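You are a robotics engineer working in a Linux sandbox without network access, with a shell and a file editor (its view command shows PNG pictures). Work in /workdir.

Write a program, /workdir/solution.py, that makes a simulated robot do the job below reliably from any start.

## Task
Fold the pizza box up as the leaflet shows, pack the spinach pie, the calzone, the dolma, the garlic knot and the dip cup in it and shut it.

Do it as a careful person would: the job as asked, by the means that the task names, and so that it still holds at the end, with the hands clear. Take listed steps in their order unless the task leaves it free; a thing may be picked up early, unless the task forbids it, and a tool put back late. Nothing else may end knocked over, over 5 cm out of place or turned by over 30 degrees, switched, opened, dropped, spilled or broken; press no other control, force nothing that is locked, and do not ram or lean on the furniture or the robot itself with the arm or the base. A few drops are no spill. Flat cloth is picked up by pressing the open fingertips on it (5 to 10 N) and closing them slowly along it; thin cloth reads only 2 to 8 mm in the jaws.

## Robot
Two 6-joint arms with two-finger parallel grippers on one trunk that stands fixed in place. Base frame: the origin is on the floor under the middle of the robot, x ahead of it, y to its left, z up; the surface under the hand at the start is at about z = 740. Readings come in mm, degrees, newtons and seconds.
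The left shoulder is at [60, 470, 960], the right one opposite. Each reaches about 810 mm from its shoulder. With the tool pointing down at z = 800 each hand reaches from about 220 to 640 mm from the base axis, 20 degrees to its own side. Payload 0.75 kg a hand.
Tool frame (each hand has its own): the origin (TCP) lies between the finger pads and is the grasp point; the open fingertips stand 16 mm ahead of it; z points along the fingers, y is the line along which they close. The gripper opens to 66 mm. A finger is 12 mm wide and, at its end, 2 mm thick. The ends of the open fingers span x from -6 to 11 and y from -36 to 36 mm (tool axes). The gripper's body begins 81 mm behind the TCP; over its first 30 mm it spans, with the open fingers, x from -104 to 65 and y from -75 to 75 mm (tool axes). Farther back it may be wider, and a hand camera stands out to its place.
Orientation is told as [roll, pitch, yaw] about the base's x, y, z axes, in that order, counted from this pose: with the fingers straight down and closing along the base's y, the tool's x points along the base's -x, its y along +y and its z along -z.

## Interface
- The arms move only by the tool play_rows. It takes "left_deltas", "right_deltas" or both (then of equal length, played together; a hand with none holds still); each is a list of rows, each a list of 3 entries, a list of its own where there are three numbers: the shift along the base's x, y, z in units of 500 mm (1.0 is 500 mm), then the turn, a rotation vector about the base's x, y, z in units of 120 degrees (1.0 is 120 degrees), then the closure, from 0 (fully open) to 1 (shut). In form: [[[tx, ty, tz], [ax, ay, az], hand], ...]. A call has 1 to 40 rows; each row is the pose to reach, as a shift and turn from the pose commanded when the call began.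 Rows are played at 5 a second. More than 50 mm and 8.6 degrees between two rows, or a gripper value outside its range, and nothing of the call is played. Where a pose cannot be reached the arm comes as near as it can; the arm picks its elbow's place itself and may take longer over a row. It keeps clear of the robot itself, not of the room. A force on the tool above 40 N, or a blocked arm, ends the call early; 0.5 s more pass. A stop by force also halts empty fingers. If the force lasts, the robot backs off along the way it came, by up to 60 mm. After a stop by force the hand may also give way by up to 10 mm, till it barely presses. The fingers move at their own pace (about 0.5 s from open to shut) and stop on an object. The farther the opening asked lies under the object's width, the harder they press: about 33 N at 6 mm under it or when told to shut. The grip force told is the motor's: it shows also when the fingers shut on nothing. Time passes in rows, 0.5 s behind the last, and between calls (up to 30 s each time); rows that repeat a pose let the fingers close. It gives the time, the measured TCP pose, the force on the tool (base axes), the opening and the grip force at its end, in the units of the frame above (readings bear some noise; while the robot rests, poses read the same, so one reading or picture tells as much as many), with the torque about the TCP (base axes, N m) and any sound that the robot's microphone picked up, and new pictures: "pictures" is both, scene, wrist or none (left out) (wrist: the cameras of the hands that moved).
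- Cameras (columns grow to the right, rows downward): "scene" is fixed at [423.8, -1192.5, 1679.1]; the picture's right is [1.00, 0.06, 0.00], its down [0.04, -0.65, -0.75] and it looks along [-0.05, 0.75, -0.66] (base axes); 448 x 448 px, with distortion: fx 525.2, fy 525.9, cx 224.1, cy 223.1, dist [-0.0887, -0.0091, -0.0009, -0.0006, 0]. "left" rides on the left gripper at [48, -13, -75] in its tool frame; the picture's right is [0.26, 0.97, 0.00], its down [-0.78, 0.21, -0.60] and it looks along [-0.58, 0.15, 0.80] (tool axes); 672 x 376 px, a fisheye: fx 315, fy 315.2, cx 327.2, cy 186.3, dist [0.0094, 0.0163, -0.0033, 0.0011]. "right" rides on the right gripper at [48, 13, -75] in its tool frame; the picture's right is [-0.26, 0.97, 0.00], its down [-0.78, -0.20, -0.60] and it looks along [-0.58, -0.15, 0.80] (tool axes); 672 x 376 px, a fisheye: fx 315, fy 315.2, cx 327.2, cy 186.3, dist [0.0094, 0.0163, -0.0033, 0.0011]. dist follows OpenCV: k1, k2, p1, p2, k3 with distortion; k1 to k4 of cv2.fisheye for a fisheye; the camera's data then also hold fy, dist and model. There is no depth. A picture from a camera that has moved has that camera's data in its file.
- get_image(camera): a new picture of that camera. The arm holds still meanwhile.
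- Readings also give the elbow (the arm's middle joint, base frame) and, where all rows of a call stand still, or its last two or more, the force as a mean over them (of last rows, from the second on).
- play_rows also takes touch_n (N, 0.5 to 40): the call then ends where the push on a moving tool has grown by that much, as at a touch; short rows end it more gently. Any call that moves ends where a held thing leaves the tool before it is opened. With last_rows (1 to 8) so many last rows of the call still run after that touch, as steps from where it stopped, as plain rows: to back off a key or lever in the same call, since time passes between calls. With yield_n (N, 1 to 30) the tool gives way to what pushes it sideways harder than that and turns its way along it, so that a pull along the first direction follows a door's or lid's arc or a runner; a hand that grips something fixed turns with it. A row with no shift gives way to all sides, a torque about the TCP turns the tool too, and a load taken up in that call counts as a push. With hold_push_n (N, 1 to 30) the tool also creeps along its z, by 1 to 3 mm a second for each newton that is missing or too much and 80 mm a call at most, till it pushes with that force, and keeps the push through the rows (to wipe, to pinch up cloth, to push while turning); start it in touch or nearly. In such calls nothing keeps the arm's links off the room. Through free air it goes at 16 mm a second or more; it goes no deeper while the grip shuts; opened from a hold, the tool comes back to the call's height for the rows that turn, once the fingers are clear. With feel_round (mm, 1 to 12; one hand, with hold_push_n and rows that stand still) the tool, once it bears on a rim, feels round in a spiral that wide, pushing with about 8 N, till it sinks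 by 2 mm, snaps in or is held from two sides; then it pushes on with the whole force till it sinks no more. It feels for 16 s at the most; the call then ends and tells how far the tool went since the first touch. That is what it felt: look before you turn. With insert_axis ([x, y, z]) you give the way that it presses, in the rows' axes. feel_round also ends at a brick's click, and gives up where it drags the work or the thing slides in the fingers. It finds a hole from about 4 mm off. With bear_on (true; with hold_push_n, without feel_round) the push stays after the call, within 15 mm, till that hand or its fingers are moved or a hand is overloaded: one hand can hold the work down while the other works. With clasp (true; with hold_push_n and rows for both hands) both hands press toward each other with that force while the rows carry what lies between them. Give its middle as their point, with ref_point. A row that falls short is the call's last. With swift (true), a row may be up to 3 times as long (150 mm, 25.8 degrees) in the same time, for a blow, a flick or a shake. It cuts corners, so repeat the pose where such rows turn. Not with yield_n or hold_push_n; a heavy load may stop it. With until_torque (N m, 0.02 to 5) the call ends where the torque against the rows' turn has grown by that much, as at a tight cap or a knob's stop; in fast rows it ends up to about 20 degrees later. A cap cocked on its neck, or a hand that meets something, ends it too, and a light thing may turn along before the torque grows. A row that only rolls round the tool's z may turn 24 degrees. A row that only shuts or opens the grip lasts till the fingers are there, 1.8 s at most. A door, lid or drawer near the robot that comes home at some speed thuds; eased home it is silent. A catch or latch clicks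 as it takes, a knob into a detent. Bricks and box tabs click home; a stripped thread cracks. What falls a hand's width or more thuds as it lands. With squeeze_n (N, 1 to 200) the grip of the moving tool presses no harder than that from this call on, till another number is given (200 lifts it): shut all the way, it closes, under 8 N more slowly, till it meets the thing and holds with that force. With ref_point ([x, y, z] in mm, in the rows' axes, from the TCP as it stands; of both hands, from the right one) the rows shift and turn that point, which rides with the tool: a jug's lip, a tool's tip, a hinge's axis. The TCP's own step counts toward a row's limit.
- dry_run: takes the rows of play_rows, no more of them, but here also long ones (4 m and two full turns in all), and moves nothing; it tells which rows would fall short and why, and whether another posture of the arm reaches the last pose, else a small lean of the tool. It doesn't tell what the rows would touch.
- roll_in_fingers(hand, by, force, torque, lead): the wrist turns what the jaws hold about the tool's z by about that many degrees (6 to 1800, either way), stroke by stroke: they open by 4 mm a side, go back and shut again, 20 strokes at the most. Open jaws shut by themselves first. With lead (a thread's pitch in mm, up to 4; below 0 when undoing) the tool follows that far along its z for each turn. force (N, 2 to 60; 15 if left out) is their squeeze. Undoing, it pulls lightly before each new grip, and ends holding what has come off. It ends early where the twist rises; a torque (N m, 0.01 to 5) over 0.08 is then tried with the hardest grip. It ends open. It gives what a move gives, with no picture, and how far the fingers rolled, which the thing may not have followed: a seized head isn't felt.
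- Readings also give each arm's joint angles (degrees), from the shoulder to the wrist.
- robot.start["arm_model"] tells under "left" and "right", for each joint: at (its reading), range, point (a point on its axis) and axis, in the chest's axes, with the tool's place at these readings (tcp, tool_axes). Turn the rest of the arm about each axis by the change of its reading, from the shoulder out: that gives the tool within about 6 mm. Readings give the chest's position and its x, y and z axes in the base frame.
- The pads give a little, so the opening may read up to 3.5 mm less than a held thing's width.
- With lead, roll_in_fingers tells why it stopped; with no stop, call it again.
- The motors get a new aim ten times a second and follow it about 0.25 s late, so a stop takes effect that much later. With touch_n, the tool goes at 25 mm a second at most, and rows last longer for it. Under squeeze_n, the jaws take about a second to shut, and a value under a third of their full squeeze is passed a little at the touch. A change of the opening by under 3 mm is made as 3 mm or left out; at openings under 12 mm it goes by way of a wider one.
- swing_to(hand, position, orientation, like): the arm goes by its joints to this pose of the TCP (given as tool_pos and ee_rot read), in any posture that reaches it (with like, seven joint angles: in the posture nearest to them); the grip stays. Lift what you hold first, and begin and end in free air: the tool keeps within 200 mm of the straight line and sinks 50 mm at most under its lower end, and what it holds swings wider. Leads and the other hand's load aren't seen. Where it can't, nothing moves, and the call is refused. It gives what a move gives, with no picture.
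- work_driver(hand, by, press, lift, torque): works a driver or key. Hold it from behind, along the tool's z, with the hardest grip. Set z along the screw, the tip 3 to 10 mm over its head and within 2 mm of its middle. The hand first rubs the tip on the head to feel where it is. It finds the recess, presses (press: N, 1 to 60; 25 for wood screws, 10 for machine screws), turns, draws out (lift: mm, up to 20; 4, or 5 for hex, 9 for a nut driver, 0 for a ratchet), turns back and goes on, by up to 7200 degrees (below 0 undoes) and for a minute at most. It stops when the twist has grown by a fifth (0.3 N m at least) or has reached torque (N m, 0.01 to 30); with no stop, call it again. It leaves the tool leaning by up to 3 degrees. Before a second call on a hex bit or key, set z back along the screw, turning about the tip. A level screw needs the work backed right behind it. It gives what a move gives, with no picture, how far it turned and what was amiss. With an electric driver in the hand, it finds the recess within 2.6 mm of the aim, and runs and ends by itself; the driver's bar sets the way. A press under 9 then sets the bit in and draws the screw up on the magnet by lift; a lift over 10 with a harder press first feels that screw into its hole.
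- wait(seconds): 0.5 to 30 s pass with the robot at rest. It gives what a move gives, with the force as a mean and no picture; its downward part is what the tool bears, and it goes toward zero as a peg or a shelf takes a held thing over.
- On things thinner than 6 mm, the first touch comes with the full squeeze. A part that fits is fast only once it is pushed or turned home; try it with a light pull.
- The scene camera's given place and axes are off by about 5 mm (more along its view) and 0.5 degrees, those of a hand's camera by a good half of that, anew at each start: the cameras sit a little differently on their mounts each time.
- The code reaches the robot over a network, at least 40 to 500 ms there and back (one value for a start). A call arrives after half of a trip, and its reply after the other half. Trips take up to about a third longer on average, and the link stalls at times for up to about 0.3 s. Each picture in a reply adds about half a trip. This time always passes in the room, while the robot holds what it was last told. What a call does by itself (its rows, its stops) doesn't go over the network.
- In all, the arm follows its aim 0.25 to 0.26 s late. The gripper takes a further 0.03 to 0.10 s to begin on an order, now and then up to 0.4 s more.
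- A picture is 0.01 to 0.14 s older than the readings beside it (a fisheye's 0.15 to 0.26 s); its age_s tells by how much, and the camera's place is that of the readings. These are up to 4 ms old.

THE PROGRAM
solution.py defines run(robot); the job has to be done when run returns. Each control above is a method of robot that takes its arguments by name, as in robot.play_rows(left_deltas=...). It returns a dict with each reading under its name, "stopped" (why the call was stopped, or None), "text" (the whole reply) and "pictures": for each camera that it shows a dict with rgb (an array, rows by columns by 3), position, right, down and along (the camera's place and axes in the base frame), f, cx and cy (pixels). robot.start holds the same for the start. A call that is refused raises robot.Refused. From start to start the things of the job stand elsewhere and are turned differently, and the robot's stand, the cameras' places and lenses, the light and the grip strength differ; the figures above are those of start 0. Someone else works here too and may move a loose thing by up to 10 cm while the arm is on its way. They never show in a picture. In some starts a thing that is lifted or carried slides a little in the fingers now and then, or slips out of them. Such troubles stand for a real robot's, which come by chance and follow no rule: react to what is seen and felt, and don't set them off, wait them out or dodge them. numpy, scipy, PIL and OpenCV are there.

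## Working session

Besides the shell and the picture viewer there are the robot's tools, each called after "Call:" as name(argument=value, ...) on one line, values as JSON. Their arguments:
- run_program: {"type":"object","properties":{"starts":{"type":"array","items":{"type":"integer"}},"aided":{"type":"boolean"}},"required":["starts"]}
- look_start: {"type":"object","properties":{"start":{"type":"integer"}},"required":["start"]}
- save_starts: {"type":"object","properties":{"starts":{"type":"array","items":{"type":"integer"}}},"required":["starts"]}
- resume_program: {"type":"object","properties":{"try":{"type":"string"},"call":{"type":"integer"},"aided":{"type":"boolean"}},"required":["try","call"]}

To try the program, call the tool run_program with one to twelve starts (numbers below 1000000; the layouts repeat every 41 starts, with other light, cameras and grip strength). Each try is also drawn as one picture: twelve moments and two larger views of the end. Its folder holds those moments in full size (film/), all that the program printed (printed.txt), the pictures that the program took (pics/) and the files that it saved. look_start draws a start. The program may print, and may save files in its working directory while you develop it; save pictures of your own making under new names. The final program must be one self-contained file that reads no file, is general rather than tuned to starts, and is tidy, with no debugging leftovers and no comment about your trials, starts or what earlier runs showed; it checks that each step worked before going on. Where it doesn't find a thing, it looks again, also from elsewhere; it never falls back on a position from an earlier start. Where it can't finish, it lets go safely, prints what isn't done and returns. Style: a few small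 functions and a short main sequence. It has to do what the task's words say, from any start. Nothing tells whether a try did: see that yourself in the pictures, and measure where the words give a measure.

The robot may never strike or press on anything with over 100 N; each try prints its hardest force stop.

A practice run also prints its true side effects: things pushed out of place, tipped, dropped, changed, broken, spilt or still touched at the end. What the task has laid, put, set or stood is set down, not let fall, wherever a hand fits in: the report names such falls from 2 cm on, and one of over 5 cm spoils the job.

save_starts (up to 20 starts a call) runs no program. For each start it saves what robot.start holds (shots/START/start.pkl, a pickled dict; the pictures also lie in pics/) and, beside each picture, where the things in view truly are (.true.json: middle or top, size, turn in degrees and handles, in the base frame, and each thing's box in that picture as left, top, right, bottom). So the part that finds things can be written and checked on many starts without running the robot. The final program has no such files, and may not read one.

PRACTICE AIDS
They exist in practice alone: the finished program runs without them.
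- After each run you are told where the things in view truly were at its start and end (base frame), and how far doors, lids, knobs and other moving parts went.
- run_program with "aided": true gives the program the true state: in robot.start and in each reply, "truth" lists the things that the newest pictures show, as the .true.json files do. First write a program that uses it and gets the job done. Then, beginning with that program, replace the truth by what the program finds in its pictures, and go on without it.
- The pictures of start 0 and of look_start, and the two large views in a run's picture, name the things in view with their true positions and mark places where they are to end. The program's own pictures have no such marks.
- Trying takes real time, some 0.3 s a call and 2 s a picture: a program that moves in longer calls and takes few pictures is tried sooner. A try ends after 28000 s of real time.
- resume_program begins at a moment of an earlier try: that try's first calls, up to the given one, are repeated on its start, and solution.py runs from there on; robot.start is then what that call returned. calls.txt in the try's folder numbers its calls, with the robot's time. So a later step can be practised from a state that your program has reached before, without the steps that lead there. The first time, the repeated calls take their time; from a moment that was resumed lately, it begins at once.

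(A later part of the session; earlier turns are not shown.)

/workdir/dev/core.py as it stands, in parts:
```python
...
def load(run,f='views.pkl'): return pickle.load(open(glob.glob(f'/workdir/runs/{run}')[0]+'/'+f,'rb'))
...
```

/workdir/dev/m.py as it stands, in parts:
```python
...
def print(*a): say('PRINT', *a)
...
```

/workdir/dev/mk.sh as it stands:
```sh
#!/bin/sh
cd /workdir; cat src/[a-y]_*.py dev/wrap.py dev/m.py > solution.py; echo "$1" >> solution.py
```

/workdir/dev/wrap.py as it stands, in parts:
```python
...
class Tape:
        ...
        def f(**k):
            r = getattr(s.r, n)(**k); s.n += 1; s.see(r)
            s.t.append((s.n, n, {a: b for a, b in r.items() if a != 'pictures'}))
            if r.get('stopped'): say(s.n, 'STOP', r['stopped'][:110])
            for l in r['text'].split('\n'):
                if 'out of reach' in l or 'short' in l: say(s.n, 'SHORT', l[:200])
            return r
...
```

View /workdir/runs/071_start20/film.png

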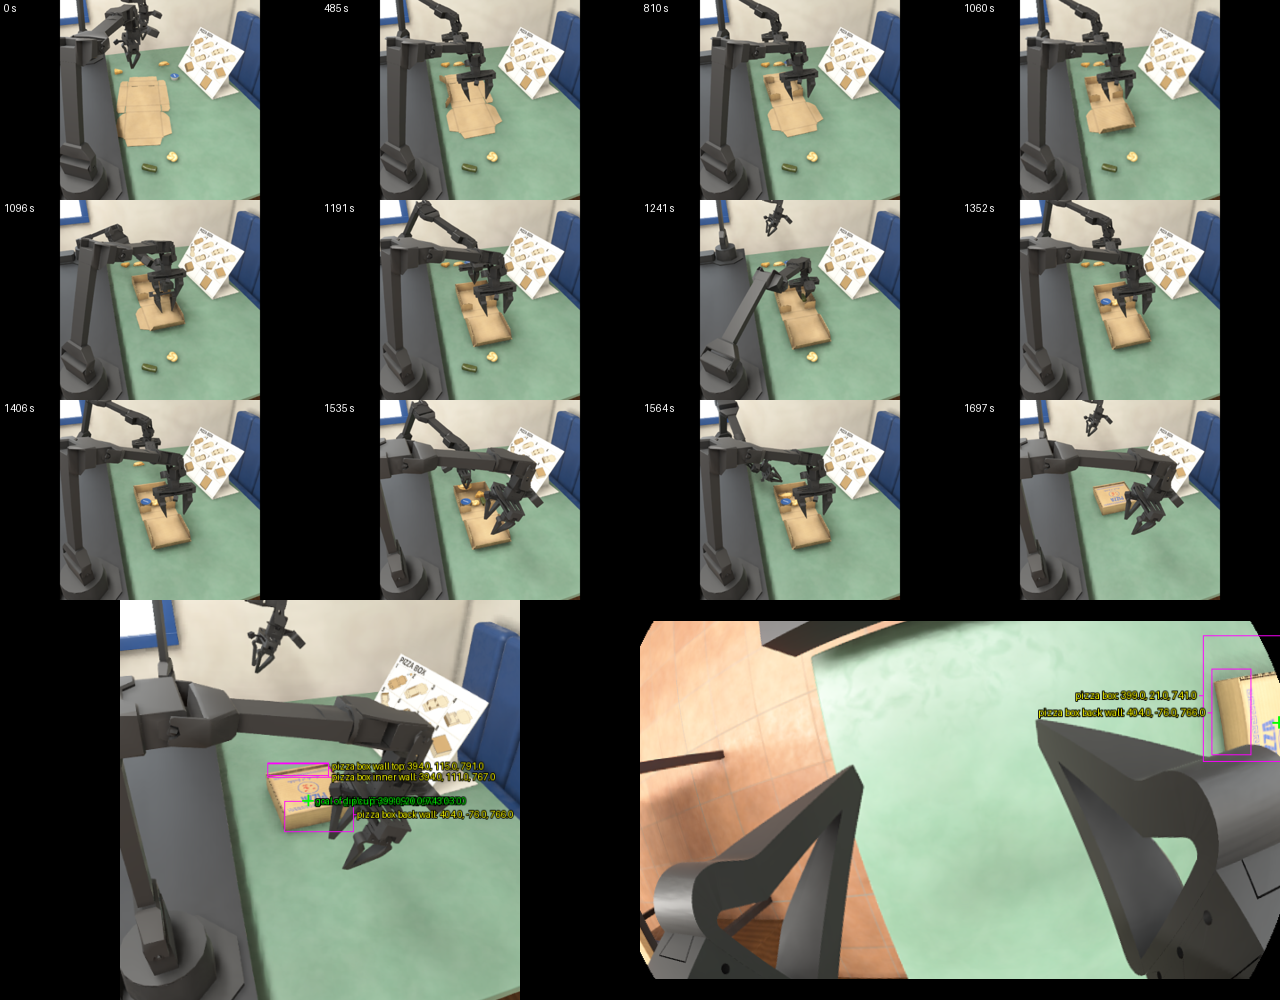

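```bash
cd /workdir; cat dev/lf.py; cat dev/m.py | head -150; cat runs/071_start20/log.txt | tail -30 | cut -c1-600
```

```text
import pickle,glob,sys,numpy as np
for d in sorted(sum([glob.glob('/workdir/runs/%s_*'%r) for r in sys.argv[1:]],[])):
    t=pickle.load(open(d+'/tape.pkl','rb')); last=None; out=[]
    for n,k,r in t:
        for x in r.get('truth',[]):
            if x['name']=='leaflet':
                c=np.r_[x['centre'][:2],x['yaw']]
                if last is None or abs(c-last[1]).max()>1: out.append('%s..%d:%s'%(last[0] if last else '',n,np.int32(c).tolist()))
                last=(n,c)
    print(d[14:],*out)
RESUME = None
def truthbox(T, m=1):
    A = []; B = []
    if 'pizza box' in T: A.append(0j); B.append(complex(*T['pizza box']['centre'][:2]))
    for k, v in {'front wall': 96.6j, 'back wall': -96.7j, 'left side': 91.5, 'right side': -91.5}.items():
        if 'pizza box ' + k in T: A.append(v); B.append(complex(*T['pizza box ' + k]['pivot'][:2]))
    if len(A) < 2: return None
    A = np.array(A); B = np.array(B); z = ((B - B.mean()) * np.conj(A - A.mean())).sum(); z /= abs(z); c = B.mean() - z * A.mean()
    yaw = np.degrees(np.angle(z)); b = Box(c.real, m * c.imag, yaw if m > 0 else (360 - yaw) % 360 - 180)
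    for n in CREASES:
        k = n.replace('far', 'left' if m > 0 else 'right').replace('near', 'right' if m > 0 else 'left').replace('wing', 'lid wing').replace('flap', 'lid flap')
        b.angle[n] = T.get('pizza box ' + k, {}).get('now', np.nan)
    return b
def abbr(n): return ''.join(w[0] for w in n.split()) if ' ' in n and n not in ('far wing', 'near wing') else {'far wing': 'Fwg', 'near wing': 'Nwg'}.get(n, n)
def spy(owner, name, after):
    f = getattr(owner, name) if owner else globals()[name]
    def g(*a, **k):
        r = f(*a, **k); after(r, *a, **k); return r
    setattr(owner, name, g) if owner else globals().__setitem__(name, g)
def _pics(job, *a, **k): job.robot.truth = {}; return _p(job, *a, **k)
_p = Job.pictures; Job.pictures = _pics
def _fit(job, views, changed=(), yaws=(), learn=False):
    t = job.robot; pickle.dump((job, views, changed, yaws, t.truth), open('fit%03d.pkl' % t.n, 'wb')) if not len(yaws) or not job.foods else 0
    r = _f(job, views, changed, yaws, learn); tb = truthbox(t.truth, job.mirror); b = job.box
    say(t.n, 'fit' if r else 'NOFIT', *Q, b.pose.round(), (b.pose - tb.pose).round(1) if tb else '',
        *['%s=%.0f/%.0f' % (abbr(n), a, tb.angle[n] if tb else np.nan) for n, a in b.angle.items() if n in changed or tb and abs(a - tb.angle[n]) > 4])
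    return r
_f = Job.fit_box; Job.fit_box = _fit
JOB = []; Q = [0, 0]
spy(Gauge, 'fit', lambda r, g, box, views, *a: Q.__setitem__(slice(0, 2), [int(r[0].sum()), '%.3f' % misfit(box, views)]))
spy(Job, '__init__', lambda r, job, *a: JOB.append(job))
def _close(r, name, views, box, known, spot, radius, step=1.):
    if step != 1: return
    job = JOB[-1]; t = job.robot; pose, score = r; T = t.fresh.get(name)
    pickle.dump((job, name, views, spot, t.truth), open('food%03d.pkl' % t.n, 'wb'))
    say(t.n, 'see', name[:5], pose.round(), '%.2f' % score, 'd=%.0f' % np.linalg.norm(pose[:2] - spot[:2]), T and (pose[:2] - np.array(T['centre'][:2]) * [1, job.mirror]).round(), T and (T['tilt'] or ''))
spy(None, 'examine', _close)
def _seek(views, box, known):
    t = JOB[-1].robot; pickle.dump((JOB[-1], views, t.truth), open('seek%03d.pkl' % t.n, 'wb')); return _ff(views, box, known)
_ff = find_foods; find_foods = _seek
spy(None, 'carry', lambda r, job, name, plan: say(job.robot.n, 'carry' if r else 'CARRYFAIL', name[:5], plan.arm.name[0], 'cost %.0f' % plan.cost, plan.target.pose.round(), 'w', plan.arm.width))
spy(Job, 'seek_foods', lambda r, job, names, *a: say(job.robot.n, 'seek', *[(n[:4], *map(int, job.foods[n])) for n in names]))
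spy(Crease, 'slipped', lambda r, c, *a: r and say(c.hands.robot.n, 'SLIP', c.hands.miss(c.worker).round()))
spy(Hands, 'anchor', lambda r, h, a: say(h.robot.n, 'anchor', a.name, h.miss(a).round()))
_mf = misfit
def misfit(box, views):
    r = _mf(box, views)
    if len(views) == 1: MF.append(round(r, 3))
    return r
MF = []
TRACE = ()
_mb = Hands.move_both
def _traced(hands, plans, **k):
    if not any(f.name in TRACE for f in traceback.extract_stack()) or any(f.name in ('travel', 'locate') for f in traceback.extract_stack()): r = _mb(hands, plans, **k); _mv(r, hands, plans); return r
    ways = list(zip(*plans.values())); heard = ''
    for i, w in enumerate(ways):
        r = _mb(hands, {a: [x] for a, x in zip(plans, w)}, **dict(k, pictures=CAMS, hold=k.get('hold', 0) if i == len(ways) - 1 else 0)); _mv(r, hands, plans)
    return r
CAMS = 'scene'
def _mv(r, hands, plans, **k):
    t = hands.robot
    for a in plans: LOG.append('%d %s %s e%s F%s w%.1f %s' % (t.n, 'FK'[a.side < 0], hands.goal(a).tip.round(), hands.miss(a).round(1), hands.goal(a).force.round(), a.width, r.get('heard') or ''))
    tb = t.fresh and [(abbr(n[10:]), round(x['now'])) for n, x in t.fresh.items() if abs(x.get('now', 0)) > 2]
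    if tb:
        B, L = t.truth.get('pizza box'), t.fresh.get('pizza box lid'); w = ''
        if B and L: w = 'W=%.0f' % np.degrees(np.arctan2(L['pivot'][2] - B['centre'][2], np.hypot(*(np.array(L['pivot']) - B['centre'])[:2]) - 96.7))
        LOG.append('      ' + ' '.join('%s=%d' % x for x in sorted(tb)) + ' ' + w + ' ' + str([t.fresh.get('pizza box', {}).get(k, '') for k in ('centre', 'tilt')]))
LOG = []; Hands.move_both = _traced
STAGE = [0]
def _att(job, step):
    t = job.robot; pickle.dump((job, t.n, STAGE[0]), open('stage%03d.pkl' % t.n, 'wb')); say(t.n, '==', step.what); _a(job, step)
_a = attempt; attempt = _att
def print(*a): say('PRINT', *a)
def run(robot):
    t = Tape(robot); first = 0; t0 = time.time()
    try:
        if RESUME:
            job, t.n, first = pickle.load(open('/workdir/runs/%s/stage%03d.pkl' % RESUME, 'rb')); job.robot = t; JOB.append(job); job.backdrop = Backdrop(job.ground); [job.__dict__.setdefault(*x) for x in dict(edge=176, clicks=0, fallen=set(), barred=[]).items()]
        else: job = survey(t, t.start)
        say('edge', job.edge)
        for STAGE[0], stage in list(enumerate(stages()))[first:globals().get('LAST')]:
            achieve(job, stage, globals().get('TRIES', 5))
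        for arm in job.arms: job.stand(job.table, arm, ASIDE)
        say('DONE')
    except Trouble as e: say('GAVE UP', e)
    except Exception: say(traceback.format_exc())
    finally:
        say('MF', len(MF), *sorted(MF)[-4:]); say(t.n, 'calls', round(time.time() - t0), 's real')
        open('out.txt', 'w').write('\n'.join(OUT) + '\n'); open('log.txt', 'w').write('\n'.join(LOG).replace('. ', ' ').replace('  ', ' ').replace('  ', ' ') + '\n'); pickle.dump(t.t, open('tape.pkl', 'wb'))
556 K [ 0 6 91.] e[-0.8 1.4 -3.2] F[-0 3 -4.] w0.0 
  fw=89 iw=93 lf=100 lfe=90 lid=70 llw=97 rfe=90 rlw=96 wt=86 W=91 [[399.0, 27.0, 741.0], 0]
557 F [-0 80 48.] e[-0.4 -3.5 1.4] F[-0 -3 0.] w0.0 
557 K [ 0 6 91.] e[-4 3.6 -3.3] F[-0 3 -4.] w0.0 
  fw=89 iw=93 lf=103 lfe=90 lid=76 llw=97 rfe=90 rlw=96 wt=86 W=86 [[398.0, 23.0, 741.0], 0]
558 F [-0 80 48.] e[-0.3 -1.7 -1.7] F[-0 -3 0.] w0.0 
558 K [ 0 10 78.] e[-4 0.2 -6.4] F[-0 3 -7.] w0.0 
  fw=89 iw=93 lf=100 lfe=90 lid=83 llw=97 rfe=90 rlw=96 wt=86 W=87 [[398.0, 21.0, 741.0], 0]
559 F [-0 80 48.] e[-1 -2.4 -0.7] F[-0 -3 0.] w0.0 
559 K [-0 12 67.] e[-4.4 -1 -7.8] F[-0 2 -9.] w0.0 
  fw=89 iw=93 lf=102 lfe=90 lid=89 llw=97 rfe=90 rlw=96 wt=86 W=87 [[398.0, 20.0, 741.0], 0]
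560 F [-0 80 48.] e[-0.9 -1.6 -0.5] F[ 0 -2 0.] w0.0 
560 K [-0 13 61.] e[-4.1 -1.2 -5.5] F[ 0 2 -11.] w0.0 
  fw=89 iw=93 lf=105 lfe=90 lid=90 llw=97 rfe=90 rlw=95 wt=86 W=87 [[398.0, 21.0, 741.0], 0]
561 F [-0 88 58.] e[-0 -0.4 -0.6] F[0 0 0.] w0.0 
561 K [-0 13 57.] e[ -4.9 -0.4 -10.4] F[ -0 1 -12.] w0.0 
  fw=89 iw=93 lf=86 lfe=90 lid=94 llw=97 rfe=90 rlw=95 wt=86 W=88 [[398.0, 21.0, 741.0], 0]
562 F [ 0 105 75.] e[-0.8 -1.3 -0.6] F[0 0 0.] w0.0 
562 K [ 0 13 54.] e[-4.8 0.1 -6.6] F[ -0 1 -13.] w0.0 
  fw=89 iw=93 lf=87 lfe=90 lid=93 llw=97 rlw=95 rs=90 wt=86 W=89 [[398.0, 21.0, 741.0], 0]
564 K [ -0 -137 154.] e[ 0.8 0.1 -0.7] F[0 0 0.] w0.0 
  bw=88 fw=89 iw=93 lf=86 lfe=90 lid=94 llw=96 rfe=90 wt=86 W=88 [[399.0, 21.0, 741.0], 0]
565 F [ 0 170 170.] e[0.1 0.3 0.4] F[0 0 0.] w66.0 
  bw=88 fw=89 iw=93 lbe=90 lf=86 lfe=90 lid=94 rbe=90 wt=86 W=88 [[399.0, 21.0, 741.0], 0]
566 K [ -0 -330 170.] e[-0.4 -0.7 0.4] F[0 0 0.] w66.0 
  bw=88 fw=89 iw=93 lf=86 lid=94 llw=96 ls=90 rbe=90 rlw=95 rs=90 wt=86 W=88 [[399.0, 21.0, 741.0], 0]
568 F [330 420 240.] e[ 1.3 -0.5 0.3] F[0 0 0.] w66.0 
  bw=88 fw=89 iw=93 lf=86 lid=94 ls=90 rlw=95 rs=90 wt=86 W=88 ['', '']
569 K [ 330 -420 240.] e[0.2 0.3 0.3] F[0 0 0.] w66.0 
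  bw=88 fw=89 iw=93 lf=86 wt=86 ['', '']
```

```bash
cd /workdir; cat > dev/fin.py <<'EOF'
"""last true places of the foods relative to the box, and last crease angles"""
import pickle,glob,sys,numpy as np
FO=['dolma','dip cup','garlic knot','spinach pie','calzone']
for d in sorted(sum([glob.glob('/workdir/runs/%s_*'%r) for r in sys.argv[1:]],[])):
    t=pickle.load(open(d+'/tape.pkl','rb')); T={}; rel={}
    for n,k,r in t:
        for x in r.get('truth',[]): T[x['name']]=x
        for x in r.get('truth',[]):
            if x['name'] in FO and 'pizza box' in T:
                rel[x['name']]=(n,np.int32(np.array(x['centre'])-T['pizza box']['centre']).tolist(),x.get('tilt'))
    print(d[14:],*['%s%s%s'%(k[:3],v[1],'T%s'%v[2] if v[2] else '') for k,v in rel.items()], {k[10:]:round(x['now']) for k,x in T.items() if 'now' in x and k[10:] in('lid','lid flap','back wall','front wall','inner wall')})
EOF
python3 dev/fin.py 071; python3 -c "
import pickle
t=pickle.load(open('runs/071_start20/tape.pkl','rb'))
for x in t[-1][2]['truth']: print(x)
for x in t[-6][2]['truth']: print(x)
"
```

```text
071_start20 spi[42, 37, 13] cal[-37, 39, 13] dol[45, -35, 12] gar[2, -40, 13] dip[-49, -33, 14] {'inner wall': 93, 'front wall': 89, 'lid': 94, 'back wall': 88, 'lid flap': 86}
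071_start21 spi[41, 30, 13] cal[-32, 38, 13] dol[39, -44, 12] gar[2, -37, 13] dip[-55, -26, 14] {'lid': 94, 'lid flap': 85, 'back wall': 88, 'front wall': 89, 'inner wall': 89}
071_start23 spi[39, 37, 13] cal[-40, 39, 13] dol[42, -38, 12] gar[2, -45, 13] dip[-48, -33, 14] {'back wall': 88, 'lid': 94, 'inner wall': 98, 'front wall': 90, 'lid flap': 85}
071_start24 spi[42, 30, 13] cal[-36, 29, 13] dol[46, -47, 12] gar[7, -49, 13] dip[-46, -41, 14] {'lid': 94, 'lid flap': 86, 'back wall': 88, 'front wall': 89, 'inner wall': 90}
071_start26 spi[40, 37, 13] cal[-37, 37, 13] dol[44, -37, 12] gar[5, -39, 13] dip[-46, -33, 14] {'front wall': 89, 'inner wall': 89, 'back wall': 88, 'lid': 94, 'lid flap': 86}
071_start27 spi[39, 35, 13] cal[-37, 33, 13] dol[44, -39, 12] gar[6, -40, 13] dip[-47, -37, 14] {'back wall': 88, 'lid': 94, 'lid flap': 86, 'front wall': 89, 'inner wall': 90}
071_start28 spi[37, 44, 13] cal[-35, 39, 13] dol[41, -37, 12] gar[4, -40, 13] dip[-47, -34, 14] {'back wall': 88, 'lid': 94, 'inner wall': 89, 'front wall': 89, 'lid flap': 86}
071_start29 spi[42, 38, 13] cal[-39, 34, 13] dol[43, -40, 12] gar[5, -40, 13] dip[-46, -35, 14] {'lid': 94, 'lid flap': 86, 'front wall': 89, 'inner wall': 90, 'back wall': 88}
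071_start30 spi[43, 37, 13] cal[-37, 38, 13] dol[44, -38, 12] gar[3, -39, 13] dip[-46, -31, 14] {'front wall': 89, 'inner wall': 90, 'back wall': 88, 'lid': 94, 'lid flap': 86}
071_start6 spi[43, 32, 13] cal[-27, 38, 13] dol[42, -43, 12] gar[3, -42, 13] dip[-51, -28, 14] {'lid flap': 86, 'lid': 94, 'front wall': 89, 'inner wall': 89, 'back wall': 88}
{'name': 'pizza box wall top', 'centre': [394.0, 115.0, 791.0], 'moves': 'turns', 'axis': [1.0, 0.05, 0.0], 'pivot': [393.0, 118.0, 790.0], 'now': 85.8, 'shut_open': [90.0, 0.0]}
{'name': 'pizza box front wall', 'centre': [394.0, 118.0, 766.0], 'moves': 'turns', 'axis': [1.0, 0.05, 0.0], 'pivot': [394.0, 118.0, 741.0], 'now': 89.4, 'shut_open': [90.0, 0.0]}
{'name': 'pizza box inner wall', 'centre': [394.0, 111.0, 767.0], 'handles': [[394.0, 111.0, 751.0]], 'moves': 'turns', 'axis': [1.0, 0.05, 0.0], 'pivot': [394.0, 112.0, 791.0], 'now': 93.3, 'shut_open': [90.0, 0.0]}
{'name': 'pizza box lid flap', 'centre': [394.0, 107.0, 765.0], 'handles': [[394.0, 107.0, 752.0]], 'moves': 'turns', 'axis': [-1.0, -0.05, 0.0], 'pivot': [394.0, 106.0, 785.0], 'now': 85.8, 'shut_open': [90.0, 0.0]}
{'name': 'pizza box back wall', 'centre': [404.0, -76.0, 766.0], 'moves': 'turns', 'axis': [-1.0, -0.05, 0.0], 'pivot': [404.0, -75.0, 741.0], 'now': 87.8, 'shut_open': [90.0, 0.0]}
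{'name': 'pizza box', 'centre': [399.0, 21.0, 741.0], 'size': [183.0, 193.0, 3.0], 'yaw': -177.0, 'tilt': 0, 'foot_top_z': [740.0, 743.0]}
{'name': 'spinach pie', 'centre': [441.0, 58.0, 754.0], 'size': [64.0, 46.0, 22.0], 'yaw': 3.0, 'tilt': 0, 'foot_top_z': [743.0, 765.0]}
{'name': 'pizza box inside', 'top': [399.0, 20.0, 743.0], 'size': [156.0, 156.0], 'yaw': -177.0}
{'name': 'calzone', 'centre': [362.0, 60.0, 754.0], 'size': [80.0, 41.0, 22.0], 'yaw': -177.0, 'tilt': 0, 'foot_top_z': [743.0, 765.0]}
{'name': 'dolma', 'centre': [444.0, -14.0, 753.0], 'size': [58.0, 24.0, 21.0], 'yaw': 92.0, 'tilt': 0, 'foot_top_z': [743.0, 764.0]}
{'name': 'garlic knot', 'centre': [401.0, -19.0, 754.0], 'size': [41.0, 41.0, 23.0], 'yaw': 1.0, 'tilt': 0, 'foot_top_z': [743.0, 766.0]}
{'name': 'dip cup', 'centre': [350.0, -12.0, 755.0], 'size': [54.0, 54.0, 24.0], 'yaw': -41.0, 'tilt': 0, 'foot_top_z': [743.0, 767.0]}
{'name': 'pizza box wall top', 'centre': [394.0, 115.0, 791.0], 'moves': 'turns', 'axis': [1.0, 0.05, 0.0], 'pivot': [393.0, 118.0, 790.0], 'now': 85.8, 'shut_open': [90.0, 0.0]}
{'name': 'pizza box front wall', 'centre': [394.0, 118.0, 766.0], 'moves': 'turns', 'axis': [1.0, 0.05, 0.0], 'pivot': [394.0, 118.0, 741.0], 'now': 89.4, 'shut_open': [90.0, 0.0]}
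{'name': 'pizza box inner wall', 'centre': [394.0, 111.0, 767.0], 'handles': [[394.0, 111.0, 751.0]], 'moves': 'turns', 'axis': [1.0, 0.05, 0.0], 'pivot': [394.0, 112.0, 791.0], 'now': 93.3, 'shut_open': [90.0, 0.0]}
{'name': 'pizza box lid flap', 'centre': [394.0, 107.0, 765.0], 'handles': [[394.0, 107.0, 752.0]], 'moves': 'turns', 'axis': [-1.0, -0.05, 0.0], 'pivot': [394.0, 106.0, 785.0], 'now': 85.8, 'shut_open': [90.0, 0.0]}
{'name': 'pizza box left front ear', 'centre': [456.0, 118.0, 766.0], 'handles': [[433.0, 117.0, 756.0]], 'moves': 'turns', 'axis': [0.0, 0.0, 1.0], 'pivot': [485.0, 119.0, 767.0], 'now': 89.6, 'shut_open': [90.0, 0.0]}
{'name': 'pizza box right front ear', 'centre': [332.0, 112.0, 766.0], 'handles': [[354.0, 113.0, 762.0]], 'moves': 'turns', 'axis': [0.0, 0.0, -1.0], 'pivot': [302.0, 110.0, 767.0], 'now': 89.6, 'shut_open': [90.0, 0.0]}
{'name': 'pizza box lid', 'centre': [399.0, 15.0, 788.0], 'moves': 'turns', 'axis': [-1.0, -0.05, 0.0], 'pivot': [404.0, -77.0, 790.0], 'now': 94.0, 'shut_open': [90.0, 0.0]}
{'name': 'pizza box back wall', 'centre': [404.0, -76.0, 766.0], 'moves': 'turns', 'axis': [-1.0, -0.05, 0.0], 'pivot': [404.0, -75.0, 741.0], 'now': 87.8, 'shut_open': [90.0, 0.0]}
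{'name': 'pizza box left lid wing', 'centre': [483.0, 22.0, 768.0], 'handles': [[481.0, 32.0, 754.0]], 'moves': 'turns', 'axis': [-0.05, 1.0, -0.03], 'pivot': [486.0, 19.0, 788.0], 'now': 96.5, 'shut_open': [90.0, 0.0]}
```

```bash
cd /workdir; cat dev/sl2.py; for r in 06[4-9] 070 071; do python3 dev/sl2.py $r; done 2>&1 | cut -c1-220; grep -h "left the tool" runs/0[67]*/out.txt | grep STOP | cut -c1-60 | sort | uniq -c | sort -rn | head -30
```

```text
import pickle,sys,glob,numpy as np
from scipy.spatial.transform import Rotation as Ro
for d in sorted(glob.glob('/workdir/runs/%s_*'%sys.argv[1])):
    t={n:r for n,k,r in pickle.load(open(d+'/tape.pkl','rb'))}; o=[]
    for l in open(d+'/out.txt'):
        w=l.split()
        if len(w)>2 and w[1] in('carry','CARRYFAIL'):
            n=int(w[0]); side='left' if ' l cost' in l else 'right'; seq=[]
            for m in range(n-7,n+1):
                r=t[m]; f=[x for x in r.get('truth',[]) if x['name'].startswith(w[2])]
                if f and 'time' in r and 3<r[side+'_gripper_force']<8 and r[side+'_width']>15:
                    seq.append((r[side+'_tool_pos'][2]-f[0]['centre'][2],f[0]['tilt'],r[side+'_width']))
            if seq:
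                s=np.array(seq); dz=s[:,0]-s[0,0]
                if w[1]!='carry' or abs(dz).max()>3.5 or s[:,1].max()>14: o.append('%d %s%s dz%s tilt%s w%s'%(n,w[2][:3],'!'*(w[1]!='carry'),dz.round().astype(int).tolist(),s[:,1].astype(int).tolist(),s[:,2].round().astype(int).tolist()))
                else: o.append('.')
    print(d.split('/')[-1],*o)
064_start16
065_start1 . . 362 dip dz[0, 0, 4, 4, 4] tilt[0, 0, 0, 0, 0] w[52, 52, 52, 52, 52] . . 411 cal dz[0, 0, 3, 3, 4, 4] tilt[0, 0, 0, 0, 0, 0] w[40, 40, 40, 40, 40, 40] .
065_start12 29 spi dz[0, 15, 14, 3] tilt[0, 3, 3, 0] w[40, 39, 39, 40] .
065_start19 . . . . . 410 cal! dz[0, 0, 2, 1] tilt[0, 0, 0, 1] w[40, 40, 40, 40]
065_start22 . . . . . .
065_start25 . . . . . . . .
065_start3 . . . . . . . .
065_start6 . . 73 cal dz[0, 0, 4, 4, 3] tilt[0, 0, 1, 1, 1] w[40, 40, 40, 40, 40] .
065_start7 . . . . . 484 gar dz[0, -1, -4, -4, -2] tilt[0, 0, 0, 0, 3] w[40, 40, 40, 40, 40] . .
Traceback (most recent call last):
  File "/workdir/dev/sl2.py", line 4, in <module>
    t={n:r for n,k,r in pickle.load(open(d+'/tape.pkl','rb'))}; o=[]
                                    ~~~~^^^^^^^^^^^^^^^^^^^^
FileNotFoundError: [Errno 2] No such file or directory: '/workdir/runs/066_start0/tape.pkl'
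070_start11 . . . . . . .
070_start13 . . . . . .
070_start15 . . . . . . 503 spi dz[0, 4, 4, 4] tilt[0, 2, 2, 0] w[38, 38, 38, 38] .
070_start16 . . . . . . . . .
070_start17 . . . . .
070_start18 . . . . . . . .
070_start2 . . . . . . . . .
070_start6 . . 76 cal dz[0, 4, 4, 4] tilt[0, 1, 1, 1] w[40, 40, 40, 40] . . . .
071_start20 . . . . 494 cal! dz[0, 0] tilt[0, 0] w[40, 40] .
071_start21 . . . . . .
071_start23 . . . . . . .
071_start24 . . 52 spi! dz[0] tilt[0] w[58] . . . .
071_start26 . . . . . . 471 cal! dz[0] tilt[0] w[40] 504 cal dz[0, 4, 3, 3] tilt[0, 0, 0, 0] w[40, 40, 40, 40]
071_start27 . . . . . . . 496 cal! dz[0] tilt[0] w[40] .
071_start28 . . . . . .
071_start29 . . . .
071_start30 . . . . . .
071_start6 . . . . . . . .
      1 59 STOP stopped in row 6 (right hand): the held thing left t
      1 54 STOP stopped in row 6 (left hand): the held thing left th
      1 495 STOP stopped in row 6 (left hand): the held thing left t
      1 493 STOP stopped in row 6 (left hand): the held thing left t
      1 488 STOP stopped in row 40 (left hand): the held thing left 
      1 470 STOP stopped in row 6 (left hand): the held thing left t
      1 461 STOP stopped in row 6 (left hand): the held thing left t
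      1 410 STOP stopped in row 5 (left hand): the held thing left t
      1 407 STOP stopped in row 10 (left hand): the held thing left 
      1 36 STOP stopped in row 12 (right hand): the held thing left 
      1 326 STOP stopped in row 13 (right hand): the held thing left
      1 280 STOP stopped in row 12 (left hand): the held thing left 
      1 280 STOP stopped in row 11 (left hand): the held thing left 
      1 269 STOP stopped in row 2 (left hand): the held thing left t
      1 196 STOP stopped in row 4 (left hand): the held thing left t
```

```bash
cd /workdir; python3 - <<'EOF'
import pickle,numpy as np
for d,a,b,nm in (('071_start27',489,497,'calzone'),('071_start20',48,56,'dip cup'),('071_start24',45,53,'spinach pie'),('071_start26',464,472,'calzone')):
    t={n:r for n,k,r in pickle.load(open('runs/%s/tape.pkl'%d,'rb'))}
    print(d)
    for m in range(a,b):
        r=t[m]; f=[x for x in r.get('truth',[]) if x['name']==nm]
        if 'time' in r: print(m, round(r['time'],1), np.round(r['left_tool_pos']), r['left_width'], r['left_gripper_force'], np.round(r['left_ee_rot']), f and (f[0]['centre'],f[0]['tilt'],f[0]['yaw']), r.get('heard'), (r['stopped'] or '')[:40])
EOF
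sed -n 485,497p runs/071_start27/calls.txt | cut -c1-200
```

```text
071_start27
490 1567.9 [403. 207. 930.] 66.1 0.0 [ -2.  11. -95.] ([494.0, 467.0, 751.0], 0, 0.0) None 
491 1573.2 [496. 464. 838.] 66.1 0.0 [-0.  2. -5.] ([494.0, 467.0, 751.0], 0, 0.0) None 
492 1575.9 [498. 467. 794.] 58.9 0.0 [-0.  2. -4.] ([494.0, 467.0, 751.0], 0, 0.0) None 
493 1578.9 [498. 467. 762.] 58.9 0.1 [-0.  2. -4.] ([494.0, 467.0, 751.0], 0, 0.0) None 
494 1583.1 [497. 467. 761.] 39.9 6.2 [-0.  2. -5.] ([494.0, 467.0, 751.0], 0, 0.0) None 
495 1586.5 [500. 468. 822.] 21.3 0.3 [-0.  2. -5.] ([494.0, 462.0, 751.0], 0, 0.0) None stopped in row 6 (left hand): the held t
496 1587.8 [499. 467. 822.] 49.4 0.0 [-0.  2. -5.] ([494.0, 462.0, 751.0], 0, 0.0) None 
071_start20
48 137.6 [583. 212. 799.] 66.0 0.0 [ -3.  -2. -28.] ([582.0, 212.0, 752.0], 0, -93.0) None 
49 139.7 [582. 213. 765.] 66.0 0.0 [ -3.  -1. -27.] ([582.0, 212.0, 752.0], 0, -93.0) None 
50 143.4 [582. 212. 764.] 51.0 3.5 [ -3.  -1. -27.] ([582.0, 213.0, 752.0], 0, -92.0) None 
51 145.4 [583. 212. 823.] 51.0 3.3 [ -3.  -1. -27.] ([583.0, 212.0, 810.0], 0, -92.0) None 
52 148.6 [501. 449. 825.] 51.0 3.6 [-3. -1.  4.] ([501.0, 448.0, 813.0], 0, -63.0) None 
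54 150.7 [502. 450. 792.] 45.6 0.1 [-2. -1.  4.] ([463.0, 437.0, 752.0], 0, -44.0) None stopped in row 6 (left hand): the held t
55 152.1 [501. 450. 825.] 24.8 0.2 [-2. -1.  4.] ([463.0, 437.0, 752.0], 0, -44.0) None 
071_start24
45 138.3 [490. 454. 839.] 65.7 0.0 [ 1.  3. -4.] ([594.0, 204.0, 751.0], 0, -177.0) None 
46 140.0 [490. 454. 840.] 65.7 0.1 [ 1.  3. -4.] ([594.0, 204.0, 751.0], 0, -177.0) None 
47 143.4 [587. 206. 828.] 65.7 0.0 [ 3. -8.  0.] ([594.0, 204.0, 751.0], 0, -177.0) None 
48 146.0 [602. 209. 785.] 65.7 0.1 [ 3. -7. -4.] ([594.0, 204.0, 751.0], 0, -177.0) None 
49 148.9 [602. 209. 756.] 65.4 0.0 [ 3. -7. -4.] ([594.0, 204.0, 751.0], 0, -177.0) None 
50 156.4 [602. 206. 756.] 57.6 3.3 [ 3. -8. -5.] ([594.0, 204.0, 751.0], 0, -177.0) None 
51 158.4 [602. 206. 756.] 65.4 0.1 [ 3. -8. -5.] ([594.0, 204.0, 751.0], 0, -177.0) None 
52 160.1 [602. 206. 814.] 65.5 0.1 [ 3. -7. -4.] ([594.0, 204.0, 751.0], 0, -177.0) None 
071_start26
465 1304.4 [394. 201. 927.] 66.0 0.0 [ -2.  11. -93.] ([491.0, 468.0, 751.0], 0, 0.0) None 
466 1309.3 [494. 470. 837.] 66.0 0.1 [-0.  1. -2.] ([491.0, 468.0, 751.0], 0, 0.0) None 
467 1311.5 [496. 470. 793.] 59.0 0.1 [-0.  1. -2.] ([491.0, 468.0, 751.0], 0, 0.0) None 
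468 1314.1 [495. 470. 761.] 59.0 0.0 [-0.  2. -2.] ([491.0, 468.0, 751.0], 0, 0.0) None 
469 1317.9 [494. 470. 760.] 40.1 4.7 [-0.  2. -2.] ([491.0, 470.0, 751.0], 0, 0.0) None 
470 1320.5 [496. 470. 821.] 19.9 0.1 [-0.  1. -2.] ([490.0, 470.0, 751.0], 0, 0.0) None stopped in row 6 (left hand): the held t
471 1321.6 [496. 470. 821.] 49.0 0.0 [-0.  1. -2.] ([490.0, 470.0, 751.0], 0, 0.0) None 
485 1546.7 s play_rows
486 1548.7 s play_rows
487 1554.5 s play_rows
488 1560.7 s play_rows
489 1561.4 s get_image
490 1567.9 s play_rows
491 1573.2 s play_rows
492 1575.9 s play_rows
493 1578.9 s play_rows
494 1583.1 s play_rows
495 1586.5 s play_rows
496 1587.8 s play_rows
497 1589.2 s play_rows
```

```bash
cd /workdir; ls runs/071_start27/stage*; sh dev/mk.sh "RESUME=('071_start27',489);TRIES=1;LAST=6;KINDS['calzone']=KINDS['calzone']._replace(depth=9.5)"; tail -2 solution.py
```

```text
runs/071_start27/stage017.pkl
runs/071_start27/stage156.pkl
runs/071_start27/stage178.pkl
runs/071_start27/stage230.pkl
runs/071_start27/stage246.pkl
runs/071_start27/stage262.pkl
runs/071_start27/stage278.pkl
runs/071_start27/stage294.pkl
runs/071_start27/stage325.pkl
runs/071_start27/stage347.pkl
runs/071_start27/stage369.pkl
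runs/071_start27/stage406.pkl
runs/071_start27/stage438.pkl
runs/071_start27/stage455.pkl
runs/071_start27/stage472.pkl
runs/071_start27/stage489.pkl
runs/071_start27/stage516.pkl
runs/071_start27/stage533.pkl
        open('out.txt', 'w').write('\n'.join(OUT) + '\n'); open('log.txt', 'w').write('\n'.join(LOG).replace('. ', ' ').replace('  ', ' ').replace('  ', ' ') + '\n'); pickle.dump(t.t, open('tape.pkl', 'wb'))
RESUME=('071_start27',489);TRIES=1;LAST=6;KINDS['calzone']=KINDS['calzone']._replace(depth=9.5)
```

Call:
resume_program(try="071_start27", call=489, aided=true)

```text
start 27: the program ran to its end; ended at 1668 s after 27 calls; force stops 0; side effects: calzone was let fall 4 cm into its place; picture: runs/072_start27/film.png
truly, at the start (base frame, mm): pizza box middle [314.0, 44.0, 741.0], turned -155.0 degrees; spinach pie middle [267.0, 295.0, 751.0], turned 10.0 degrees; pizza box inside top [315.0, 42.0, 743.0], turned -155.0 degrees; calzone middle [512.0, 81.0, 751.0], turned 38.0 degrees; dolma middle [256.0, -292.0, 750.0], turned 8.0 degrees; garlic knot middle [412.0, -382.0, 751.0], turned -8.0 degrees; dip cup middle [487.0, 334.0, 752.0], turned -73.0 degrees; pizza box right back ear middle [261.0, -115.0, 741.0], turned to 0.0 degrees (shut 90.0, open 0.0); pizza box right lid wing middle [321.0, -219.0, 741.0], turned to 0.0 degrees (shut 90.0, open 0.0); pizza box back wall middle [366.0, -66.0, 741.0], turned to -0.0 degrees (shut 90.0, open 0.0); pizza box lid middle [415.0, -171.0, 741.0], turned to 0.0 degrees (shut 90.0, open 0.0); pizza box right side middle [209.0, -6.0, 741.0], turned to 0.0 degrees (shut 90.0, open 0.0); pizza box left lid wing middle [513.0, -129.0, 741.0], turned to 0.0 degrees (shut 90.0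, open 0.0); pizza box left back ear middle [471.0, -16.0, 741.0], turned to 0.0 degrees (shut 90.0, open 0.0); pizza box lid flap middle [463.0, -272.0, 741.0], turned to 0.0 degrees (shut 90.0, open 0.0); pizza box front wall middle [263.0, 154.0, 741.0], turned to -0.0 degrees (shut 90.0, open 0.0)
truly, at the end (base frame, mm): pizza box middle [402.0, 38.0, 741.0], turned 180.0 degrees; spinach pie middle [442.0, 70.0, 754.0], turned 0.0 degrees; pizza box inside top [402.0, 36.0, 743.0], turned 180.0 degrees; calzone middle [493.0, 460.0, 751.0], turned 3.0 degrees; dolma middle [443.0, -4.0, 753.0], turned -91.0 degrees; garlic knot middle [405.0, -3.0, 754.0], turned -38.0 degrees; dip cup middle [353.0, 4.0, 755.0], turned -74.0 degrees; pizza box wall top middle [403.0, 132.0, 791.0], turned to 89.8 degrees (shut 90.0, open 0.0); pizza box lid flap middle [400.0, -298.0, 760.0], turned to 69.2 degrees (shut 90.0, open 0.0); pizza box front wall middle [403.0, 135.0, 766.0], turned to 89.4 degrees (shut 90.0, open 0.0); pizza box inner wall middle [403.0, 128.0, 766.0], turned to 89.3 degrees (shut 90.0, open 0.0); pizza box right front ear middle [341.0, 132.0, 766.0], turned to 89.6 degrees (shut 90.0, open 0.0); pizza box left lid wing middle [485.0, -203.0, 761.0], turned to 98.5 degrees (shut 90.0, open 0.0); pizza box lid middle [400.0, -199.0, 742.0], turned to -0.0 degrees (shut 90.0, open 0.0); pizza box right lid wing middle [315.0, -202.0, 761.0], turned to 95.9 degrees (shut 90.0, open 0.0); pizza box right side middle [311.0, 39.0, 766.0], turned to 89.9 degrees (shut 90.0, open 0.0)
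truly, parts that move: pizza box right back ear turns from 90 (shut) to 0 (open) degrees: 0 at the start, -64.7 to 158.4 on the way, 93.8 at the end; pizza box right lid wing turns from 90 (shut) to 0 (open) degrees: 0 at the start, 0 to 160 on the way, 95.9 at the end; pizza box back wall turns from 90 (shut) to 0 (open) degrees: -0 at the start, -4.1 to 0.2 on the way, 0 at the end; pizza box lid turns from 90 (shut) to 0 (open) degrees: 0 at the start, -0.1 to 3.4 on the way, -0 at the end; pizza box right side turns from 90 (shut) to 0 (open) degrees: 0 at the start, 0 to 156.5 on the way, 89.9 at the end; pizza box left lid wing turns from 90 (shut) to 0 (open) degrees: 0 at the start, 0 to 164.6 on the way, 98.5 at the end; pizza box left back ear turns from 90 (shut) to 0 (open) degrees: 0 at the start, -75.6 to 157.1 on the way, 93.3 at the end; pizza box lid flap turns from 90 (shut) to 0 (open) degrees: 0 at the start, 0 to 122.5 on the way, 69.2 at the end
```

```bash
cd /workdir; cat runs/072_start27/out.txt; sh dev/mk.sh "RESUME=('071_start27',489);TRIES=1;LAST=6;SQUEEZE=6"
```

```text
edge 176.0
489 == pack the calzone
491 see calzo [497 466 0.] 0.91 d=4 [ 3 -0.] 
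492 see calzo [498 467 0.] 0.89 d=1 [4 0.] 
495 STOP stopped in row 6 (left hand): the held thing left the tool; the commanded pose is now the measured one
496 CARRYFAIL calzo l cost 3 [369 70 -0.] w 49.4
498 anchor left [-1 0 -1.]
501 anchor right [ 0 -0 0.]
513 seek ('calz', 497, 460, 0)
516 fit 693 0.000 [403 36 -0.] [ 1.1 -1.9 0.3]
GAVE UP could not pack the calzone in 1 tries
MF 0
516 calls 50 s real
```

Call:
resume_program(try="071_start27", call=489, aided=true)

```text
start 27: the program ran to its end; ended at 1669 s after 28 calls; force stops 0; side effects: side calzone was dropped, not set down; calzone was let fall 5 cm into its place; picture: runs/073_start27/film.png
truly, at the start (base frame, mm): pizza box middle [314.0, 44.0, 741.0], turned -155.0 degrees; spinach pie middle [267.0, 295.0, 751.0], turned 10.0 degrees; pizza box inside top [315.0, 42.0, 743.0], turned -155.0 degrees; calzone middle [512.0, 81.0, 751.0], turned 38.0 degrees; dolma middle [256.0, -292.0, 750.0], turned 8.0 degrees; garlic knot middle [412.0, -382.0, 751.0], turned -8.0 degrees; dip cup middle [487.0, 334.0, 752.0], turned -73.0 degrees; pizza box right back ear middle [261.0, -115.0, 741.0], turned to 0.0 degrees (shut 90.0, open 0.0); pizza box right lid wing middle [321.0, -219.0, 741.0], turned to 0.0 degrees (shut 90.0, open 0.0); pizza box back wall middle [366.0, -66.0, 741.0], turned to -0.0 degrees (shut 90.0, open 0.0); pizza box lid middle [415.0, -171.0, 741.0], turned to 0.0 degrees (shut 90.0, open 0.0); pizza box right side middle [209.0, -6.0, 741.0], turned to 0.0 degrees (shut 90.0, open 0.0); pizza box left lid wing middle [513.0, -129.0, 741.0], turned to 0.0 degrees (shut 90.0, open 0.0); pizza box left back ear middle [471.0, -16.0, 741.0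], turned to 0.0 degrees (shut 90.0, open 0.0); pizza box lid flap middle [463.0, -272.0, 741.0], turned to 0.0 degrees (shut 90.0, open 0.0); pizza box front wall middle [263.0, 154.0, 741.0], turned to -0.0 degrees (shut 90.0, open 0.0)
truly, at the end (base frame, mm): pizza box middle [402.0, 38.0, 741.0], turned 180.0 degrees; spinach pie middle [442.0, 70.0, 754.0], turned 0.0 degrees; pizza box inside top [402.0, 36.0, 743.0], turned 180.0 degrees; calzone middle [499.0, 354.0, 751.0], turned 5.0 degrees; dolma middle [443.0, -4.0, 753.0], turned -91.0 degrees; garlic knot middle [405.0, -3.0, 754.0], turned -38.0 degrees; dip cup middle [353.0, 4.0, 755.0], turned -74.0 degrees; pizza box wall top middle [403.0, 132.0, 791.0], turned to 89.8 degrees (shut 90.0, open 0.0); pizza box lid flap middle [400.0, -298.0, 760.0], turned to 69.2 degrees (shut 90.0, open 0.0); pizza box front wall middle [403.0, 135.0, 766.0], turned to 89.4 degrees (shut 90.0, open 0.0); pizza box inner wall middle [403.0, 128.0, 766.0], turned to 89.3 degrees (shut 90.0, open 0.0); pizza box right front ear middle [341.0, 132.0, 766.0], turned to 89.6 degrees (shut 90.0, open 0.0); pizza box left lid wing middle [485.0, -203.0, 761.0], turned to 98.5 degrees (shut 90.0, open 0.0); pizza box right lid wing middle [315.0, -202.0, 761.0], turned to 95.9 degrees (shut 90.0, open 0.0); pizza box lid middle [400.0, -199.0, 742.0], turned to -0.0 degrees (shut 90.0, open 0.0); pizza box left side middle [494.0, 37.0, 766.0], turned to 90.3 degrees (shut 90.0, open 0.0)
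truly, parts that move: pizza box right back ear turns from 90 (shut) to 0 (open) degrees: 0 at the start, 0 to 93.8 on the way, 93.8 at the end; pizza box right lid wing turns from 90 (shut) to 0 (open) degrees: 0 at the start, 0 to 95.9 on the way, 95.9 at the end; pizza box back wall turns from 90 (shut) to 0 (open) degrees: -0 at the start, -0 to -0 on the way, 0 at the end; pizza box lid turns from 90 (shut) to 0 (open) degrees: 0 at the start, 0 to 0 on the way, -0 at the end; pizza box right side turns from 90 (shut) to 0 (open) degrees: 0 at the start, 0 to 89.9 on the way, 89.9 at the end; pizza box left lid wing turns from 90 (shut) to 0 (open) degrees: 0 at the start, 0 to 98.5 on the way, 98.5 at the end; pizza box left back ear turns from 90 (shut) to 0 (open) degrees: 0 at the start, 0 to 93.3 on the way, 93.3 at the end; pizza box lid flap turns from 90 (shut) to 0 (open) degrees: 0 at the start, 0 to 69.2 on the way, 69.2 at the end
```

```bash
cd /workdir; cat runs/073_start27/out.txt; cat > dev/gr.py <<'EOF'
import pickle,sys,numpy as np
d,a,b,nm=sys.argv[1],int(sys.argv[2]),int(sys.argv[3]),sys.argv[4]; s=sys.argv[5] if len(sys.argv)>5 else 'left'
t={n:r for n,k,r in pickle.load(open('/workdir/runs/%s/tape.pkl'%d,'rb'))}
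for m in range(a,b):
    if m not in t: continue
    r=t[m]; f=[x for x in r.get('truth',[]) if x['name']==nm]
    if 'time' in r: print(m, round(r['time'],1), np.round(r[s+'_tool_pos']), r[s+'_width'], r[s+'_gripper_force'], np.round(r[s+'_ee_rot']), f and (f[0]['centre'],f[0]['tilt'],f[0]['yaw']), r.get('heard'), (r['stopped'] or '')[:40])
EOF
python3 dev/gr.py 073_start27 492 499 calzone; python3 dev/gr.py 072_start27 492 499 calzone
```

```text
edge 176.0
489 == pack the calzone
491 see calzo [497 466 0.] 0.91 d=4 [ 3 -0.] 
492 see calzo [498 466 0.] 0.89 d=0 [ 4 -0.] 
496 STOP stopped in row 8 (left hand): the held thing left the tool; the commanded pose is now the measured one
497 CARRYFAIL calzo l cost 3 [369 70 -0.] w 49.0
499 anchor left [-0 0 0.]
502 anchor right [ 0 -0 0.]
514 seek ('calz', 504, 352, 0)
517 fit 684 0.000 [403 36 -0.] [ 1.1 -1.8 0.3] nfe=86/90
GAVE UP could not pack the calzone in 1 tries
MF 0
517 calls 46 s real
492 1575.5 [498. 467. 794.] 58.9 0.1 [-0.  2. -4.] ([494.0, 467.0, 751.0], 0, 0.0) None 
493 1578.5 [498. 467. 763.] 58.9 0.0 [-0.  2. -4.] ([494.0, 467.0, 751.0], 0, 0.0) None 
494 1582.6 [497. 468. 761.] 40.3 4.1 [-0.  2. -5.] ([494.0, 468.0, 751.0], 0, 0.0) None 
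495 1584.8 [498. 468. 819.] 40.3 3.8 [-0.  2. -5.] ([495.0, 468.0, 809.0], 0, 0.0) None 
496 1587.9 [492. 293. 822.] 21.3 0.1 [ 0.  2. -5.] ([499.0, 354.0, 751.0], 0, 5.0) None stopped in row 8 (left hand): the held t
497 1589.2 [492. 293. 822.] 49.0 0.0 [ 0.  2. -5.] ([499.0, 354.0, 751.0], 0, 5.0) None 
498 1590.6 [490. 294. 842.] 49.0 0.0 [ 0.  2. -5.] ([499.0, 354.0, 751.0], 0, 5.0) None 
492 1575.9 [497. 467. 791.] 58.9 0.0 [-0.  2. -5.] ([494.0, 467.0, 751.0], 0, 0.0) None 
493 1578.8 [498. 467. 761.] 58.9 0.0 [-0.  1. -4.] ([494.0, 467.0, 751.0], 0, 0.0) None 
494 1582.9 [496. 468. 758.] 39.9 6.2 [-0.  2. -4.] ([495.0, 467.0, 751.0], 0, 0.0) None 
495 1586.0 [500. 468. 818.] 24.3 0.1 [-0.  1. -4.] ([493.0, 460.0, 751.0], 0, 3.0) None stopped in row 6 (left hand): the held t
496 1587.5 [500. 468. 818.] 49.4 0.1 [-0.  1. -4.] ([493.0, 460.0, 751.0], 0, 3.0) None 
497 1589.1 [496. 468. 843.] 49.4 0.0 [-0.  2. -4.] ([493.0, 460.0, 751.0], 0, 3.0) None 
498 1590.2 [499. 468. 845.] 49.4 0.0 [-0.  2. -4.] ([493.0, 460.0, 751.0], 0, 3.0) None 
```

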